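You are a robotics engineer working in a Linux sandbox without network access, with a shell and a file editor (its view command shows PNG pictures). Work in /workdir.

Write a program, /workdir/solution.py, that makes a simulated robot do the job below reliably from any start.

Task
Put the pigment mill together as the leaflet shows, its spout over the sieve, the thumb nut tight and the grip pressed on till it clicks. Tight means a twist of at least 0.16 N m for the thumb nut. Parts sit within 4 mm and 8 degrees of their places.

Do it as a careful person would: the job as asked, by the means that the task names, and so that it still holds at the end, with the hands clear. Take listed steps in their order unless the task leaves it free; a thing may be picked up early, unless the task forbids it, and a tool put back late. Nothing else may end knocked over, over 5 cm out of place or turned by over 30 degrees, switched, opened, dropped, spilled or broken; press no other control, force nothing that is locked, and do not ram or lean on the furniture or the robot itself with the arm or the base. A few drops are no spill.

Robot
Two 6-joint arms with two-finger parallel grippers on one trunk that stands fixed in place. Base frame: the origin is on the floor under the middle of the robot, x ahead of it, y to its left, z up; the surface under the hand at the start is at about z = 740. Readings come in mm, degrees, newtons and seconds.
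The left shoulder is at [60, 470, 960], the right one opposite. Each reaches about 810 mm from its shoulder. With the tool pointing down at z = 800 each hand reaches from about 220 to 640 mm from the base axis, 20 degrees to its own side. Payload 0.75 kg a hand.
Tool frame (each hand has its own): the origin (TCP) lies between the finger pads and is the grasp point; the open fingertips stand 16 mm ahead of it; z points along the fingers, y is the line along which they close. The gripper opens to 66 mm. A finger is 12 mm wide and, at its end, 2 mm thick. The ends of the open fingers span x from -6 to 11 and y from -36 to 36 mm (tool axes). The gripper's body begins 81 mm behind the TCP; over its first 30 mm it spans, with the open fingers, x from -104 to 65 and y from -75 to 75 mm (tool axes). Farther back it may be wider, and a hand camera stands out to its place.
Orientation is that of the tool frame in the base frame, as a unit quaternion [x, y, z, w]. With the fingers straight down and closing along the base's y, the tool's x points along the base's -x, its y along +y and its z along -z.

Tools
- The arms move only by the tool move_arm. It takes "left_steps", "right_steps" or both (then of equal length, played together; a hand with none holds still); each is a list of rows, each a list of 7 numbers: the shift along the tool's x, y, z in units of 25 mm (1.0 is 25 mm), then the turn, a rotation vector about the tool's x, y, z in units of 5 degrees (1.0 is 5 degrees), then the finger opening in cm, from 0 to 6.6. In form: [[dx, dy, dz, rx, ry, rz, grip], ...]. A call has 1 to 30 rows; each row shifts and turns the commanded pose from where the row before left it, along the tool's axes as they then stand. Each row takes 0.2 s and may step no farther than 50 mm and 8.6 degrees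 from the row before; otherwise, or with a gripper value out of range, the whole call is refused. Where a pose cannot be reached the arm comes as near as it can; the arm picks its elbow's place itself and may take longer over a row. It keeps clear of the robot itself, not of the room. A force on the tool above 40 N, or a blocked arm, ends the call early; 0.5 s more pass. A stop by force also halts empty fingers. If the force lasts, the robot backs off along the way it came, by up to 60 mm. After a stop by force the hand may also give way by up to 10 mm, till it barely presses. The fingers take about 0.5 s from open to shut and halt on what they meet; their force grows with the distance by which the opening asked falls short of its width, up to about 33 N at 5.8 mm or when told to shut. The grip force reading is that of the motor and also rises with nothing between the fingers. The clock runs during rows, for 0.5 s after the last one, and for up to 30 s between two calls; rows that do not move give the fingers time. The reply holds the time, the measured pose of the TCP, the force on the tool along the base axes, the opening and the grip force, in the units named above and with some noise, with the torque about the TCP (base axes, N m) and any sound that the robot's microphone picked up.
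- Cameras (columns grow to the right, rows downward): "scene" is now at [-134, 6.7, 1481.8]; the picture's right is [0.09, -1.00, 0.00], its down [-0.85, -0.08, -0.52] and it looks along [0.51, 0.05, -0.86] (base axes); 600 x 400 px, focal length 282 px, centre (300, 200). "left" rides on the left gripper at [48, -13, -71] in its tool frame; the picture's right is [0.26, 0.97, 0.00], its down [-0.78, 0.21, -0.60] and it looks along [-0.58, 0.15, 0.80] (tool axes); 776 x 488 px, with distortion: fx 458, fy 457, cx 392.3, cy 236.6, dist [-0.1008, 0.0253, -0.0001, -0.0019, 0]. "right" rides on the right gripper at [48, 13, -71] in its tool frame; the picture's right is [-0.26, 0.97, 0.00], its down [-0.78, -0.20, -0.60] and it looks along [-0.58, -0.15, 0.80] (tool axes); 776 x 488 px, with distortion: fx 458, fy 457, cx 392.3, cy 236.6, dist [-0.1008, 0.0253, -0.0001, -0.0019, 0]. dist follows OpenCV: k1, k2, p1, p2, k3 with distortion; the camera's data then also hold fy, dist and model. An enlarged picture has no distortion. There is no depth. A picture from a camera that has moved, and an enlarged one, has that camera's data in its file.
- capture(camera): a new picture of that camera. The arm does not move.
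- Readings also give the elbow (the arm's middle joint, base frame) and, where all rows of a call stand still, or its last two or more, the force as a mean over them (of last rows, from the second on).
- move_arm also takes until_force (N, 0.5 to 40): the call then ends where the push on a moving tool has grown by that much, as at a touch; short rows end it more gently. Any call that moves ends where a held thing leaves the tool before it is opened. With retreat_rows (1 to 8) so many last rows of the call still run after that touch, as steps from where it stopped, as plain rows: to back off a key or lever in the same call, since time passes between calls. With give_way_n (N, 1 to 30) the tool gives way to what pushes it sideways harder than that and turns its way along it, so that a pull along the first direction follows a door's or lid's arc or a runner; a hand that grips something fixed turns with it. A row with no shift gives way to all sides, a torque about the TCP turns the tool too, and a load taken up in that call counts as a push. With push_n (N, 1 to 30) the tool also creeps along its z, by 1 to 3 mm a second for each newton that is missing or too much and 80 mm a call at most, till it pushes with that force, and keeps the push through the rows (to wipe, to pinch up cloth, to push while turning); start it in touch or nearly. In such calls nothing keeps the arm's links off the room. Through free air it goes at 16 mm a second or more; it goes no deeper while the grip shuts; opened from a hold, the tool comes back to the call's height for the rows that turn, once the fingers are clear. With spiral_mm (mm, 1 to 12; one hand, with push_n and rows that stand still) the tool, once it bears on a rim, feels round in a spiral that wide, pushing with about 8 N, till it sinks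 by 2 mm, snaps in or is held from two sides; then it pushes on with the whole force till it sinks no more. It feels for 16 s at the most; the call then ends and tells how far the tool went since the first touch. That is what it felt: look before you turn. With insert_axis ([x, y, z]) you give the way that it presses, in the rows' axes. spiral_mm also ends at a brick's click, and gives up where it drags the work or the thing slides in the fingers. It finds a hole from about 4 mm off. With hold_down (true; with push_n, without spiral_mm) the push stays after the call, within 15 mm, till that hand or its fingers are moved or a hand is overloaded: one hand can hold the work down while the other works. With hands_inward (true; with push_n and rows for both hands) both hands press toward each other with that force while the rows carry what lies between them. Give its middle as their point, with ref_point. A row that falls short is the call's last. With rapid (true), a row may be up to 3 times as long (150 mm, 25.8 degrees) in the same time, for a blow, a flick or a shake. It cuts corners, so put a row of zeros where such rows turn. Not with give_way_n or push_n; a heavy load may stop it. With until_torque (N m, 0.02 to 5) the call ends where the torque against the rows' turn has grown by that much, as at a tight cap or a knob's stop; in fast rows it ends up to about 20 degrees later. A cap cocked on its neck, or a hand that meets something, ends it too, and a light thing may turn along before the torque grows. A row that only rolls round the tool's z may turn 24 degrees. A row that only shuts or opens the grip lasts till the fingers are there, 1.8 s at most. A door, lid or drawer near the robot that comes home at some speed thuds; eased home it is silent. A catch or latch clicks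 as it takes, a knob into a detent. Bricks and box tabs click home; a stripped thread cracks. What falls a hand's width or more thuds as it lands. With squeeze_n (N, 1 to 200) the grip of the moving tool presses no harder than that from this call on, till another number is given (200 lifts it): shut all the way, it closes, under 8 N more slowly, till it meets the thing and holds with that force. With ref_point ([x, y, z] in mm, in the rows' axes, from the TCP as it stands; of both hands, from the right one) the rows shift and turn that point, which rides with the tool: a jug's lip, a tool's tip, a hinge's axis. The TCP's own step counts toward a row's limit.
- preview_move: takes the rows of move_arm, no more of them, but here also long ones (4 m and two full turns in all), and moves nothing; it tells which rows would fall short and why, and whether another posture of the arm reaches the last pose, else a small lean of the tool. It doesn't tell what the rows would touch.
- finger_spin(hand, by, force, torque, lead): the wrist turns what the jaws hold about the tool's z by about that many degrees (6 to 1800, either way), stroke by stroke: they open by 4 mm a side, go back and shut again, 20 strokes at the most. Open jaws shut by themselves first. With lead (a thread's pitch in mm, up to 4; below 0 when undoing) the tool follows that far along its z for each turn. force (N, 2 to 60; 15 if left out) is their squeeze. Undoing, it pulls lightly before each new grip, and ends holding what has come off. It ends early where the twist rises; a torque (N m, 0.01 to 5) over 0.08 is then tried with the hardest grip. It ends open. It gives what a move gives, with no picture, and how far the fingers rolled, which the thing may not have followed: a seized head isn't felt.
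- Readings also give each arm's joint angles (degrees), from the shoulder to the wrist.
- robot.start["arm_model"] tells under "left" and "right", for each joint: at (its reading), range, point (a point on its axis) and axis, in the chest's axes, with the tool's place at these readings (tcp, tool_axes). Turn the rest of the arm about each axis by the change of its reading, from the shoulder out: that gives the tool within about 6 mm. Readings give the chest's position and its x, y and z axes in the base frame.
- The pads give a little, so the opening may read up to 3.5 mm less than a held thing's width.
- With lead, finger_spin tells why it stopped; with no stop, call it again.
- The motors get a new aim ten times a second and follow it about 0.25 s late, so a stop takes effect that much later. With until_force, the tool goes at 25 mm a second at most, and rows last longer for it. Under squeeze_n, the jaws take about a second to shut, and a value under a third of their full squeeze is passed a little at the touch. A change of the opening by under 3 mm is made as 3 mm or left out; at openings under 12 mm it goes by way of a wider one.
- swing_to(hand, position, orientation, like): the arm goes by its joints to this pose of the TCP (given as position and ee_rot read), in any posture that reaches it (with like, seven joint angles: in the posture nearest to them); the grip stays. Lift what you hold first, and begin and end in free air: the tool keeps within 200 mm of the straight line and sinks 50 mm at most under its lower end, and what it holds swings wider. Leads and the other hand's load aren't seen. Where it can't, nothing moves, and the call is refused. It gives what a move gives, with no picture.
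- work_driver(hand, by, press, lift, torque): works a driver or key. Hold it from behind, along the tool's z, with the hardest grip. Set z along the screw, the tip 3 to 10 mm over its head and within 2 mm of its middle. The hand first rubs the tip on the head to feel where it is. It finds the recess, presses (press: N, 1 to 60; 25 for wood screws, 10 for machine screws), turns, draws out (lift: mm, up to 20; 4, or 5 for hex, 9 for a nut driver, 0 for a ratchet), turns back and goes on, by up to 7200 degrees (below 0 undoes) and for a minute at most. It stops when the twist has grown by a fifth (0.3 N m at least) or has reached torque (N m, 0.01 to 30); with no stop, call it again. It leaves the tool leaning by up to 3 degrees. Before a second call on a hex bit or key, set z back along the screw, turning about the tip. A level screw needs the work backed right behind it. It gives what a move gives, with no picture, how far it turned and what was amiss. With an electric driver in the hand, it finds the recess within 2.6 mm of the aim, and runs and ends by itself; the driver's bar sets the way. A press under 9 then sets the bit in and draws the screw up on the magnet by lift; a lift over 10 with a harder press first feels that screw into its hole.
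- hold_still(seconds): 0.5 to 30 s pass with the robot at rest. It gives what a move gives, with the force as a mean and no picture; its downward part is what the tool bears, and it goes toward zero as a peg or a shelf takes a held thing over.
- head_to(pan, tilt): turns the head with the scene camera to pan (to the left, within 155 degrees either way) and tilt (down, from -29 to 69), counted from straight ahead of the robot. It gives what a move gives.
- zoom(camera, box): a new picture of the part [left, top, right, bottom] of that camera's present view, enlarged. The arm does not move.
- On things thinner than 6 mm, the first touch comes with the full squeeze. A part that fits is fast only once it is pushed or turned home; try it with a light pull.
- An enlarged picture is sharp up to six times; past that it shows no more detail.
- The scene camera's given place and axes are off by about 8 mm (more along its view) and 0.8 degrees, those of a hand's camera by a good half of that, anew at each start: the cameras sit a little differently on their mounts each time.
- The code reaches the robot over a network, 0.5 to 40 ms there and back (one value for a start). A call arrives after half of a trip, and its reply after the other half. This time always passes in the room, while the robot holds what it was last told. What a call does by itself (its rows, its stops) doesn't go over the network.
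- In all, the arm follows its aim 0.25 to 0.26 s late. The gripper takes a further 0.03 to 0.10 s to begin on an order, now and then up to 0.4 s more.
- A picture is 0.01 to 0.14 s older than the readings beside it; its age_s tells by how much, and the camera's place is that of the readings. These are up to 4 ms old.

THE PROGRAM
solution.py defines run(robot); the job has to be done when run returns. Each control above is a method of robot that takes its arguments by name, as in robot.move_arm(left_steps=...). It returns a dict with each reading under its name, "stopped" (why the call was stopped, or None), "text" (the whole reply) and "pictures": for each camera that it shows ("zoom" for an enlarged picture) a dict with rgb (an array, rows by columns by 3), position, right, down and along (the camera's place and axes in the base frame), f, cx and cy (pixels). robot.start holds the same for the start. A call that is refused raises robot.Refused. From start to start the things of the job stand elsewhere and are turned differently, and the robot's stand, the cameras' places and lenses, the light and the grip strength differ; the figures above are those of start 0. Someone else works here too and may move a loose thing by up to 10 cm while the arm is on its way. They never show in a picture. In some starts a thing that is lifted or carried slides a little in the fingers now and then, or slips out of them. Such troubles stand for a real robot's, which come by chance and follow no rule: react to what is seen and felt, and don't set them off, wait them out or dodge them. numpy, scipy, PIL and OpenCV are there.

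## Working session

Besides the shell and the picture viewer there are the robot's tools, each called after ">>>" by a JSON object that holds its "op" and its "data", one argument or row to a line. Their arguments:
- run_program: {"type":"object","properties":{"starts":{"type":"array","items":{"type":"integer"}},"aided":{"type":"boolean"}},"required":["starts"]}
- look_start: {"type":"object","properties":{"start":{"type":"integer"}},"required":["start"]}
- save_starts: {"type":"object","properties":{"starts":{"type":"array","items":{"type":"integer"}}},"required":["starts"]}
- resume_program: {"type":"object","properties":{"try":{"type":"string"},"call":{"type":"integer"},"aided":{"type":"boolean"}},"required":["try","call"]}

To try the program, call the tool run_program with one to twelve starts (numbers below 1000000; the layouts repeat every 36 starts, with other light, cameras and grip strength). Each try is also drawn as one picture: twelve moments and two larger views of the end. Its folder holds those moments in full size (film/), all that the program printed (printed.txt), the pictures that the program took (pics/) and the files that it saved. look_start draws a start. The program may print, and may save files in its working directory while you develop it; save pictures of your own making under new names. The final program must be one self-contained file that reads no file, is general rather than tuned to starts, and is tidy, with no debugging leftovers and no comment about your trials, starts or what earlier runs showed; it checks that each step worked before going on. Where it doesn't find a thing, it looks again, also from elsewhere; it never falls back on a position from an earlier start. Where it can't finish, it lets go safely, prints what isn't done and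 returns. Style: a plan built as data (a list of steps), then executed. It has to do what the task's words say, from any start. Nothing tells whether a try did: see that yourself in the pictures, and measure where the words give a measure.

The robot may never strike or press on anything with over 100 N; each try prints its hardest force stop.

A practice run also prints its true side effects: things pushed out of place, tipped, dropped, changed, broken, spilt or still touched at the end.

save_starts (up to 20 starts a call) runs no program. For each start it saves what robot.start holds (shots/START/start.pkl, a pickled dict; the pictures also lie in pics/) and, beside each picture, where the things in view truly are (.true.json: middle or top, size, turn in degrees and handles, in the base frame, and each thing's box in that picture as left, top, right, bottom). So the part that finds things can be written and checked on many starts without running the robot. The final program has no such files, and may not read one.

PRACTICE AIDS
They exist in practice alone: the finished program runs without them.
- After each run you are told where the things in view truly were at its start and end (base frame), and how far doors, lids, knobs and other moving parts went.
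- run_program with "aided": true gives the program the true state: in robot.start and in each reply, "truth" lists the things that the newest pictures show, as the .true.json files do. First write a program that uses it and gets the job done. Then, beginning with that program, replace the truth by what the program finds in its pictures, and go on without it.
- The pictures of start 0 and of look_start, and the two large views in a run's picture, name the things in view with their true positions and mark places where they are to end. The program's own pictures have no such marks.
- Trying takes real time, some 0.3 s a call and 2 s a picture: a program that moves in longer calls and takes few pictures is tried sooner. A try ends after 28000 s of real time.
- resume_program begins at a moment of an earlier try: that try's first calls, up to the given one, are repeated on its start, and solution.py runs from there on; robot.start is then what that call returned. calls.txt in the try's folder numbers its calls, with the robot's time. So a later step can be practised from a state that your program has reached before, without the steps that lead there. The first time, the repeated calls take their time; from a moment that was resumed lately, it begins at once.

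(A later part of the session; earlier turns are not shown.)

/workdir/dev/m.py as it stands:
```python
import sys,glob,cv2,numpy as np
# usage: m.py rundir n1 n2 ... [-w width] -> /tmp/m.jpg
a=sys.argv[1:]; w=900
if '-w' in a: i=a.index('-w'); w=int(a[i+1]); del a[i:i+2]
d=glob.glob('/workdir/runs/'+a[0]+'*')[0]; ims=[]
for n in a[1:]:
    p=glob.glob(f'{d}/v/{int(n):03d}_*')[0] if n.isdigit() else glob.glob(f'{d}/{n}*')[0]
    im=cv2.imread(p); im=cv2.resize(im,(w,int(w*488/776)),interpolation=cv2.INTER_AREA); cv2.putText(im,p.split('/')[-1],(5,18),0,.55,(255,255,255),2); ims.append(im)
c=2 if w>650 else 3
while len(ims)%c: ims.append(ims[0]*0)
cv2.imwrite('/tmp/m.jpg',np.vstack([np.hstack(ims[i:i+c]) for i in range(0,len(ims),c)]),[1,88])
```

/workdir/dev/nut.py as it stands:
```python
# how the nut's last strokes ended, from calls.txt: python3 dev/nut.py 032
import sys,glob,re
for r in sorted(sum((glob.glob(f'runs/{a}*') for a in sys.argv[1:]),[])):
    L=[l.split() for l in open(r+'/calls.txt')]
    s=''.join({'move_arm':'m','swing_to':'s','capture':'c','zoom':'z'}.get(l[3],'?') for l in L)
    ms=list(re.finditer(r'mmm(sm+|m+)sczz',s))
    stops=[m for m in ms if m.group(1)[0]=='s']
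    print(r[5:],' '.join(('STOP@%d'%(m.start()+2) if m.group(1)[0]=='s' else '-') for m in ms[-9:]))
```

>>> {"op": "run_program", "data": {
  "starts": [4048,4049,4050,4051,4052,4053,4054,4055]
}}

```text
start 4048: the program ran to its end; ended at 1062 s after 689 calls; force stops 0; side effects: none; picture: runs/044_start4048/film.png
truly, at the start (base frame, mm): china cup middle [331.0, -330.0, 769.0], turned 43.0 degrees; brass sieve middle [301.0, -53.0, 762.0], turned -88.0 degrees; copper pan middle [519.0, 357.0, 763.0], turned -90.0 degrees; grey bed stone middle [388.0, 327.0, 768.0], turned 104.0 degrees; red runner stone middle [625.0, 322.0, 757.0], turned 146.0 degrees; crank arm middle [539.0, -203.0, 780.0], turned -90.0 degrees; brass collar middle [523.0, 194.0, 759.0], turned 127.0 degrees; thumb nut middle [566.0, 90.0, 760.0], turned 119.0 degrees; wooden grip middle [244.0, -105.0, 753.0], turned -33.0 degrees; mill stand middle [474.0, 50.0, 835.0], turned -90.0 degrees; mill work board middle [444.0, 55.0, 751.0], turned -90.0 degrees; mill leaflet middle [710.0, 39.0, 873.0], turned -89.0 degrees
truly, at the end (base frame, mm): china cup middle [475.0, 2.0, 781.0], turned -17.0 degrees; brass sieve middle [475.0, 2.0, 801.0], turned -163.0 degrees; copper pan middle [476.0, 76.0, 833.0], turned -90.0 degrees; grey bed stone middle [475.0, 89.0, 843.0], turned 179.0 degrees; red runner stone middle [476.0, 88.0, 876.0], turned 91.0 degrees; crank arm middle [476.0, 104.0, 901.0], turned -89.0 degrees; brass collar middle [476.0, 89.0, 902.0], turned 142.0 degrees; thumb nut middle [475.0, 89.0, 917.0], turned -7.0 degrees; wooden grip middle [475.0, 166.0, 920.0], turned -53.0 degrees
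The mill is put together.

start 4049: the program ran to its end; ended at 1044 s after 795 calls; force stops 0; side effects: none; picture: runs/044_start4049/film.png
truly, at the start (base frame, mm): china cup middle [448.0, -340.0, 769.0], turned -100.0 degrees; brass sieve middle [373.0, 49.0, 762.0], turned 22.0 degrees; copper pan middle [563.0, 310.0, 763.0], turned -100.0 degrees; grey bed stone middle [410.0, 253.0, 768.0], turned -105.0 degrees; red runner stone middle [397.0, 147.0, 769.0], turned -80.0 degrees; crank arm middle [589.0, -303.0, 780.0], turned -90.0 degrees; brass collar middle [600.0, 140.0, 759.0], turned 70.0 degrees; thumb nut middle [333.0, -179.0, 751.0], turned -89.0 degrees; wooden grip middle [495.0, -190.0, 765.0], turned -105.0 degrees; mill stand middle [524.0, -50.0, 835.0], turned -90.0 degrees; mill work board middle [494.0, -45.0, 751.0], turned -90.0 degrees
truly, at the end (base frame, mm): china cup middle [524.0, -98.0, 781.0], turned 95.0 degrees; brass sieve middle [525.0, -98.0, 801.0], turned 68.0 degrees; copper pan middle [524.0, -24.0, 833.0], turned -90.0 degrees; grey bed stone middle [524.0, -10.0, 843.0], turned 180.0 degrees; red runner stone middle [525.0, -11.0, 876.0], turned 0.0 degrees; crank arm middle [525.0, 6.0, 901.0], turned -90.0 degrees; brass collar middle [524.0, -10.0, 902.0], turned 2.0 degrees; thumb nut middle [524.0, -10.0, 917.0], turned -85.0 degrees; wooden grip middle [526.0, 68.0, 920.0], turned 127.0 degrees
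Could not put the pan on the post, its spout over the sieve: the pan is not where it was.
The mill is put together.

start 4050: the program ran to its end; ended at 1041 s after 687 calls; force stops 0; side effects: none; picture: runs/044_start4050/film.png
truly, at the start (base frame, mm): china cup middle [394.0, -352.0, 769.0], turned -166.0 degrees; brass sieve middle [400.0, -91.0, 762.0], turned -92.0 degrees; copper pan middle [647.0, 358.0, 763.0], turned 53.0 degrees; grey bed stone middle [403.0, 403.0, 768.0], turned 168.0 degrees; red runner stone middle [446.0, 313.0, 769.0], turned -115.0 degrees; crank arm middle [589.0, -253.0, 780.0], turned -90.0 degrees; brass collar middle [523.0, 376.0, 759.0], turned 18.0 degrees; thumb nut middle [372.0, -215.0, 760.0], turned -120.0 degrees; wooden grip middle [387.0, -159.0, 765.0], turned 49.0 degrees; mill stand middle [524.0, 0.0, 835.0], turned -90.0 degrees; mill work board middle [494.0, 5.0, 751.0], turned -90.0 degrees
truly, at the end (base frame, mm): china cup middle [524.0, -49.0, 781.0], turned 89.0 degrees; brass sieve middle [525.0, -49.0, 801.0], turned -47.0 degrees; copper pan middle [525.0, 26.0, 833.0], turned -90.0 degrees; grey bed stone middle [525.0, 39.0, 843.0], turned 90.0 degrees; red runner stone middle [525.0, 38.0, 876.0], turned 179.0 degrees; crank arm middle [526.0, 54.0, 901.0], turned -90.0 degrees; brass collar middle [525.0, 39.0, 902.0], turned -77.0 degrees; thumb nut middle [525.0, 39.0, 917.0], turned -63.0 degrees; wooden grip middle [526.0, 116.0, 920.0], turned 177.0 degrees
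The mill is put together.

start 4051: the program ran to its end; ended at 1060 s after 770 calls; force stops 0; side effects: none; picture: runs/044_start4051/film.png
truly, at the start (base frame, mm): china cup middle [476.0, -303.0, 769.0], turned -173.0 degrees; brass sieve middle [412.0, -62.0, 762.0], turned 125.0 degrees; copper pan middle [553.0, 191.0, 763.0], turned 26.0 degrees; grey bed stone middle [418.0, 158.0, 768.0], turned -61.0 degrees; red runner stone middle [547.0, 323.0, 769.0], turned -166.0 degrees; crank arm middle [589.0, -253.0, 780.0], turned -90.0 degrees; brass collar middle [516.0, 412.0, 756.0], turned 28.0 degrees; thumb nut middle [330.0, -77.0, 751.0], turned -51.0 degrees; wooden grip middle [602.0, -366.0, 765.0], turned 157.0 degrees; mill stand middle [524.0, 0.0, 835.0], turned -90.0 degrees; mill work board middle [494.0, 5.0, 751.0], turned -90.0 degrees; blue work t-shirt middle [532.0, 553.0, 784.0], its own corners (two of the hem, then the upper outer ends) [[626.0, 561.0, 744.0], [521.0, 534.0, 742.0], [613.0, 681.0, 752.0], [601.0, 493.0, 741.0]], the middle of its top edge [422.0, 584.0, 744.0], 12% lying open
truly, at the end (base frame, mm): china cup middle [526.0, -48.0, 781.0], turned 127.0 degrees; brass sieve middle [527.0, -47.0, 801.0], turned 21.0 degrees; copper pan middle [526.0, 27.0, 833.0], turned -90.0 degrees; grey bed stone middle [525.0, 39.0, 843.0], turned -1.0 degrees; red runner stone middle [526.0, 39.0, 876.0], turned 89.0 degrees; crank arm middle [525.0, 56.0, 901.0], turned -90.0 degrees; brass collar middle [525.0, 40.0, 902.0], turned -169.0 degrees; thumb nut middle [525.0, 40.0, 917.0], turned -16.0 degrees; wooden grip middle [526.0, 118.0, 920.0], turned 152.0 degrees
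The mill is put together.

start 4052: the program ran to its end; ended at 1022 s after 743 calls; force stops 0; side effects: none; picture: runs/044_start4052/film.png
truly, at the start (base frame, mm): china cup middle [365.0, -111.0, 769.0], turned 146.0 degrees; brass sieve middle [284.0, -257.0, 758.0], turned 173.0 degrees; copper pan middle [541.0, 304.0, 763.0], turned -75.0 degrees; grey bed stone middle [406.0, 275.0, 768.0], turned -90.0 degrees; red runner stone middle [347.0, 195.0, 769.0], turned -32.0 degrees; crank arm middle [539.0, -303.0, 780.0], turned -90.0 degrees; brass collar middle [402.0, 93.0, 759.0], turned 140.0 degrees; thumb nut middle [321.0, -2.0, 760.0], turned -161.0 degrees; wooden grip middle [410.0, -214.0, 765.0], turned -91.0 degrees; mill stand middle [474.0, -50.0, 835.0], turned -90.0 degrees; mill work board middle [444.0, -45.0, 751.0], turned -90.0 degrees; mill leaflet middle [738.0, -65.0, 873.0], turned -99.0 degrees; blue work t-shirt middle [482.0, 503.0, 784.0], its own corners (two of the hem, then the upper outer ends) [[576.0, 511.0, 744.0], [471.0, 484.0, 742.0], [563.0, 631.0, 752.0], [551.0, 443.0, 741.0]], the middle of its top edge [372.0, 534.0, 744.0], 12% lying open
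truly, at the end (base frame, mm): china cup middle [475.0, -97.0, 781.0], turned 102.0 degrees; brass sieve middle [475.0, -98.0, 801.0], turned 11.0 degrees; copper pan middle [476.0, -23.0, 833.0], turned -90.0 degrees; grey bed stone middle [475.0, -9.0, 843.0], turned 3.0 degrees; red runner stone middle [475.0, -10.0, 876.0], turned -90.0 degrees; crank arm middle [474.0, 6.0, 901.0], turned -90.0 degrees; brass collar middle [476.0, -10.0, 902.0], turned 27.0 degrees; thumb nut middle [475.0, -9.0, 917.0], turned 54.0 degrees; wooden grip middle [475.0, 67.0, 920.0], turned -129.0 degrees; blue work t-shirt middle [482.0, 503.0, 784.0], its own corners (two of the hem, then the upper outer ends) [[576.0, 511.0, 744.0], [471.0, 484.0, 742.0], [563.0, 631.0, 752.0], [551.0, 443.0, 741.0]], the middle of its top edge [372.0, 534.0, 744.0], 12% lying open
The mill is put together.

start 4053: the program ran to its end; ended at 1053 s after 768 calls; force stops 0; side effects: none; picture: runs/044_start4053/film.png
truly, at the start (base frame, mm): china cup middle [339.0, -226.0, 769.0], turned -166.0 degrees; brass sieve middle [329.0, 60.0, 762.0], turned 107.0 degrees; copper pan middle [610.0, 415.0, 761.0], turned -15.0 degrees; grey bed stone middle [374.0, 390.0, 768.0], turned -90.0 degrees; red runner stone middle [400.0, 285.0, 769.0], turned -18.0 degrees; crank arm middle [539.0, -203.0, 780.0], turned -90.0 degrees; brass collar middle [374.0, 190.0, 759.0], turned -1.0 degrees; thumb nut middle [446.0, -88.0, 760.0], turned 14.0 degrees; wooden grip middle [481.0, -333.0, 765.0], turned 144.0 degrees; mill stand middle [474.0, 50.0, 835.0], turned -90.0 degrees; mill work board middle [444.0, 55.0, 751.0], turned -90.0 degrees; mill leaflet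 middle [731.0, 64.0, 873.0], turned -93.0 degrees
truly, at the end (base frame, mm): china cup middle [476.0, 3.0, 781.0], turned -31.0 degrees; brass sieve middle [477.0, 3.0, 801.0], turned 78.0 degrees; copper pan middle [475.0, 77.0, 833.0], turned -90.0 degrees; grey bed stone middle [475.0, 90.0, 843.0], turned -90.0 degrees; red runner stone middle [475.0, 90.0, 876.0], turned 180.0 degrees; crank arm middle [475.0, 106.0, 901.0], turned -89.0 degrees; brass collar middle [474.0, 91.0, 902.0], turned -92.0 degrees; thumb nut middle [474.0, 90.0, 917.0], turned -149.0 degrees; wooden grip middle [474.0, 168.0, 920.0], turned 96.0 degrees; blue work t-shirt middle [482.0, 602.0, 784.0], its own corners (two of the hem, then the upper outer ends) [[576.0, 610.0, 744.0], [472.0, 583.0, 742.0], [563.0, 731.0, 752.0], [551.0, 543.0, 741.0]], the middle of its top edge [372.0, 634.0, 744.0], 12% lying open
Could not put the runner stone on the bed stone: the left arm was stopped: stopped in row 8 (left hand): the held thing left the tool; the commanded pose is now the measured one.
The mill is put together.

start 4054: the program ran to its end; ended at 1076 s after 767 calls; force stops 0; side effects: none; picture: runs/044_start4054/film.png
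truly, at the start (base frame, mm): china cup middle [280.0, -327.0, 765.0], turned 98.0 degrees; brass sieve middle [449.0, -205.0, 762.0], turned -13.0 degrees; copper pan middle [553.0, 435.0, 763.0], turned 169.0 degrees; grey bed stone middle [420.0, 448.0, 768.0], turned 130.0 degrees; red runner stone middle [423.0, 237.0, 769.0], turned -172.0 degrees; crank arm middle [539.0, -203.0, 780.0], turned -90.0 degrees; brass collar middle [355.0, 233.0, 759.0], turned 61.0 degrees; thumb nut middle [312.0, -260.0, 760.0], turned -32.0 degrees; wooden grip middle [309.0, -29.0, 765.0], turned -160.0 degrees; mill stand middle [474.0, 50.0, 835.0], turned -90.0 degrees; mill work board middle [444.0, 55.0, 751.0], turned -90.0 degrees; mill leaflet middle [722.0, 74.0, 873.0], turned -90.0 degrees; blue work t-shirt middle [482.0, 602.0, 784.0], its own corners (two of the hem, then the upper outer ends) [[576.0, 610.0, 744.0], [472.0, 583.0, 742.0], [563.0, 731.0, 752.0], [551.0, 543.0, 741.0]], the middle of its top edge [372.0, 634.0, 744.0], 12% lying open
truly, at the end (base frame, mm): china cup middle [476.0, 2.0, 781.0], turned -4.0 degrees; brass sieve middle [475.0, 2.0, 801.0], turned -122.0 degrees; copper pan middle [476.0, 76.0, 833.0], turned -90.0 degrees; grey bed stone middle [476.0, 90.0, 843.0], turned 90.0 degrees; red runner stone middle [476.0, 89.0, 876.0], turned -89.0 degrees; crank arm middle [476.0, 105.0, 901.0], turned -90.0 degrees; brass collar middle [475.0, 89.0, 902.0], turned -37.0 degrees; thumb nut middle [475.0, 89.0, 917.0], turned 3.0 degrees; wooden grip middle [477.0, 167.0, 920.0], turned 75.0 degrees; blue work t-shirt middle [482.0, 602.0, 784.0], its own corners (two of the hem, then the upper outer ends) [[576.0, 610.0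, 744.0], [472.0, 583.0, 742.0], [563.0, 731.0, 752.0], [551.0, 543.0, 741.0]], the middle of its top edge [372.0, 634.0, 744.0], 12% lying open
The mill is put together.

start 4055: the program ran to its end; ended at 1088 s after 775 calls; force stops 0; side effects: none; picture: runs/044_start4055/film.png
truly, at the start (base frame, mm): china cup middle [589.0, -422.0, 769.0], turned 59.0 degrees; brass sieve middle [455.0, -300.0, 762.0], turned -172.0 degrees; copper pan middle [559.0, 229.0, 763.0], turned -115.0 degrees; grey bed stone middle [497.0, 364.0, 766.0], turned 86.0 degrees; red runner stone middle [428.0, 266.0, 769.0], turned -105.0 degrees; crank arm middle [589.0, -303.0, 780.0], turned -90.0 degrees; brass collar middle [424.0, 376.0, 747.0], turned 171.0 degrees; thumb nut middle [446.0, -186.0, 760.0], turned 76.0 degrees; wooden grip middle [375.0, -388.0, 765.0], turned 83.0 degrees; mill stand middle [524.0, -50.0, 835.0], turned -90.0 degrees; mill work board middle [494.0, -45.0, 751.0], turned -90.0 degrees
truly, at the end (base frame, mm): china cup middle [522.0, -99.0, 781.0], turned 105.0 degrees; brass sieve middle [521.0, -100.0, 801.0], turned 113.0 degrees; copper pan middle [523.0, -24.0, 833.0], turned -89.0 degrees; grey bed stone middle [522.0, -11.0, 843.0], turned -91.0 degrees; red runner stone middle [522.0, -11.0, 876.0], turned 180.0 degrees; crank arm middle [521.0, 6.0, 901.0], turned -90.0 degrees; brass collar middle [522.0, -10.0, 902.0], turned 7.0 degrees; thumb nut middle [523.0, -11.0, 917.0], turned -70.0 degrees; wooden grip middle [522.0, 67.0, 920.0], turned 170.0 degrees
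Could not put the cup into the ring: the cup does not go on.
The mill is put together.
```

```bash
cd /workdir && python3 dev/nut.py 043 044 | sed 's/ -//g' | paste -sd' ' | fold -w 200; cat runs/04[1-4]_*/printed.txt | sed -E 's/^Could not [^:]*: //; s/stopped in row [0-9]+ \([a-z]+ hand\): //; s/the (left|right) arm/arm/' | cut -c1-70 | sort | uniq -c | sort -rn; echo "tries with a slip:" $(grep -lE "left the tool" runs/04[1-4]_*/printed.txt | wc -l); cmp solution.py data/final_v3.py && echo same
```

```text
043_start4039 STOP@682 STOP@692 043_start4040 STOP@608 STOP@619 043_start4041 STOP@758 STOP@768 043_start4042 STOP@692 STOP@702 043_start4043 STOP@606 STOP@617 043_start4044 STOP@680 STOP@690 043_star
t4045 STOP@634 STOP@644 043_start4046 STOP@680 STOP@690 043_start4047 STOP@568 STOP@578 044_start4048 STOP@599 STOP@609 044_start4049 STOP@692 STOP@702 044_start4050 STOP@579 STOP@589 044_start4051 ST
OP@656 STOP@666 044_start4052 STOP@667 STOP@677 044_start4053 STOP@687 STOP@697 044_start4054 STOP@668 STOP@678 044_start4055 STOP@684 STOP@704 STOP@714
     36 The mill is put together.
     10 arm was stopped: the held thing left the tool; the commanded pose is n
      4 the pan is not where it was.
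      2 the cup is not where it was.
      2 the cup does not sit in its place.
      2 arm cannot reach that.
      1 the thumb nut is not where it was.
      1 the runner stone is not where it was.
      1 the runner stone has slid in the fingers.
      1 the cup does not go on.
      1 the crank is not where it was.
      1 the bed stone is not where it was.
      1 it is not clear how the pan lies.
      1 arm was stopped: the force on the tool passed its limit at 40 N (the r
tries with a slip: 7
same
```

```bash
cd /workdir; f=$(ls runs/044_start4055/pics/*zoom.png | sort -V | tail -2 | sed 's#runs/044_start4055/##'); python3 dev/m.py 044_start4055 $f film/$(ls runs/044_start4055/film | tail -1) -w 600
```

```text
(no output)
```

View /tmp/m.jpg

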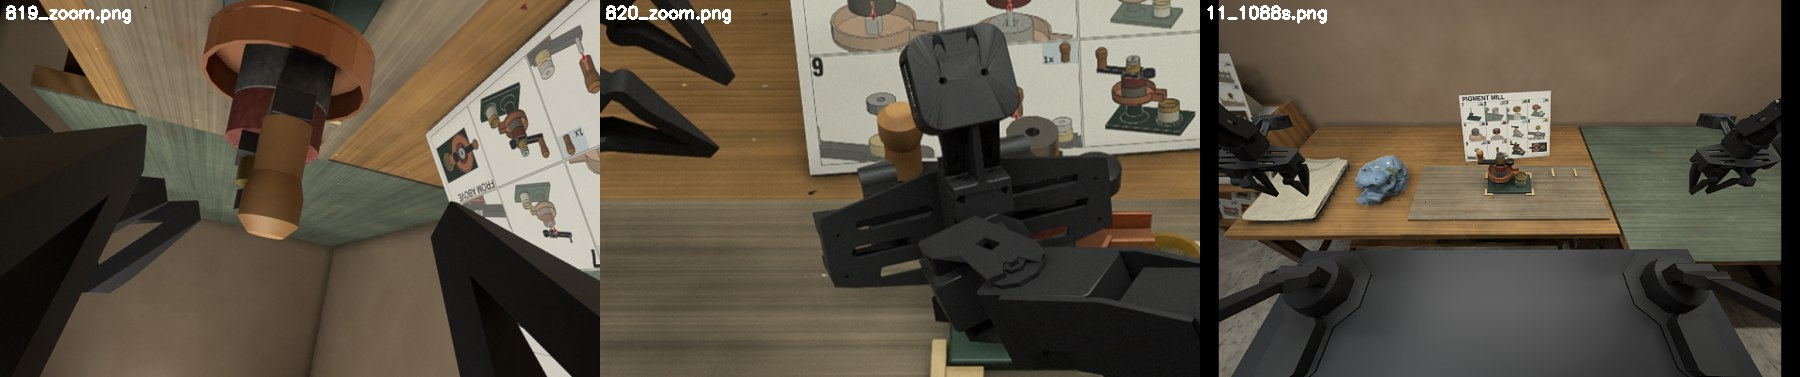

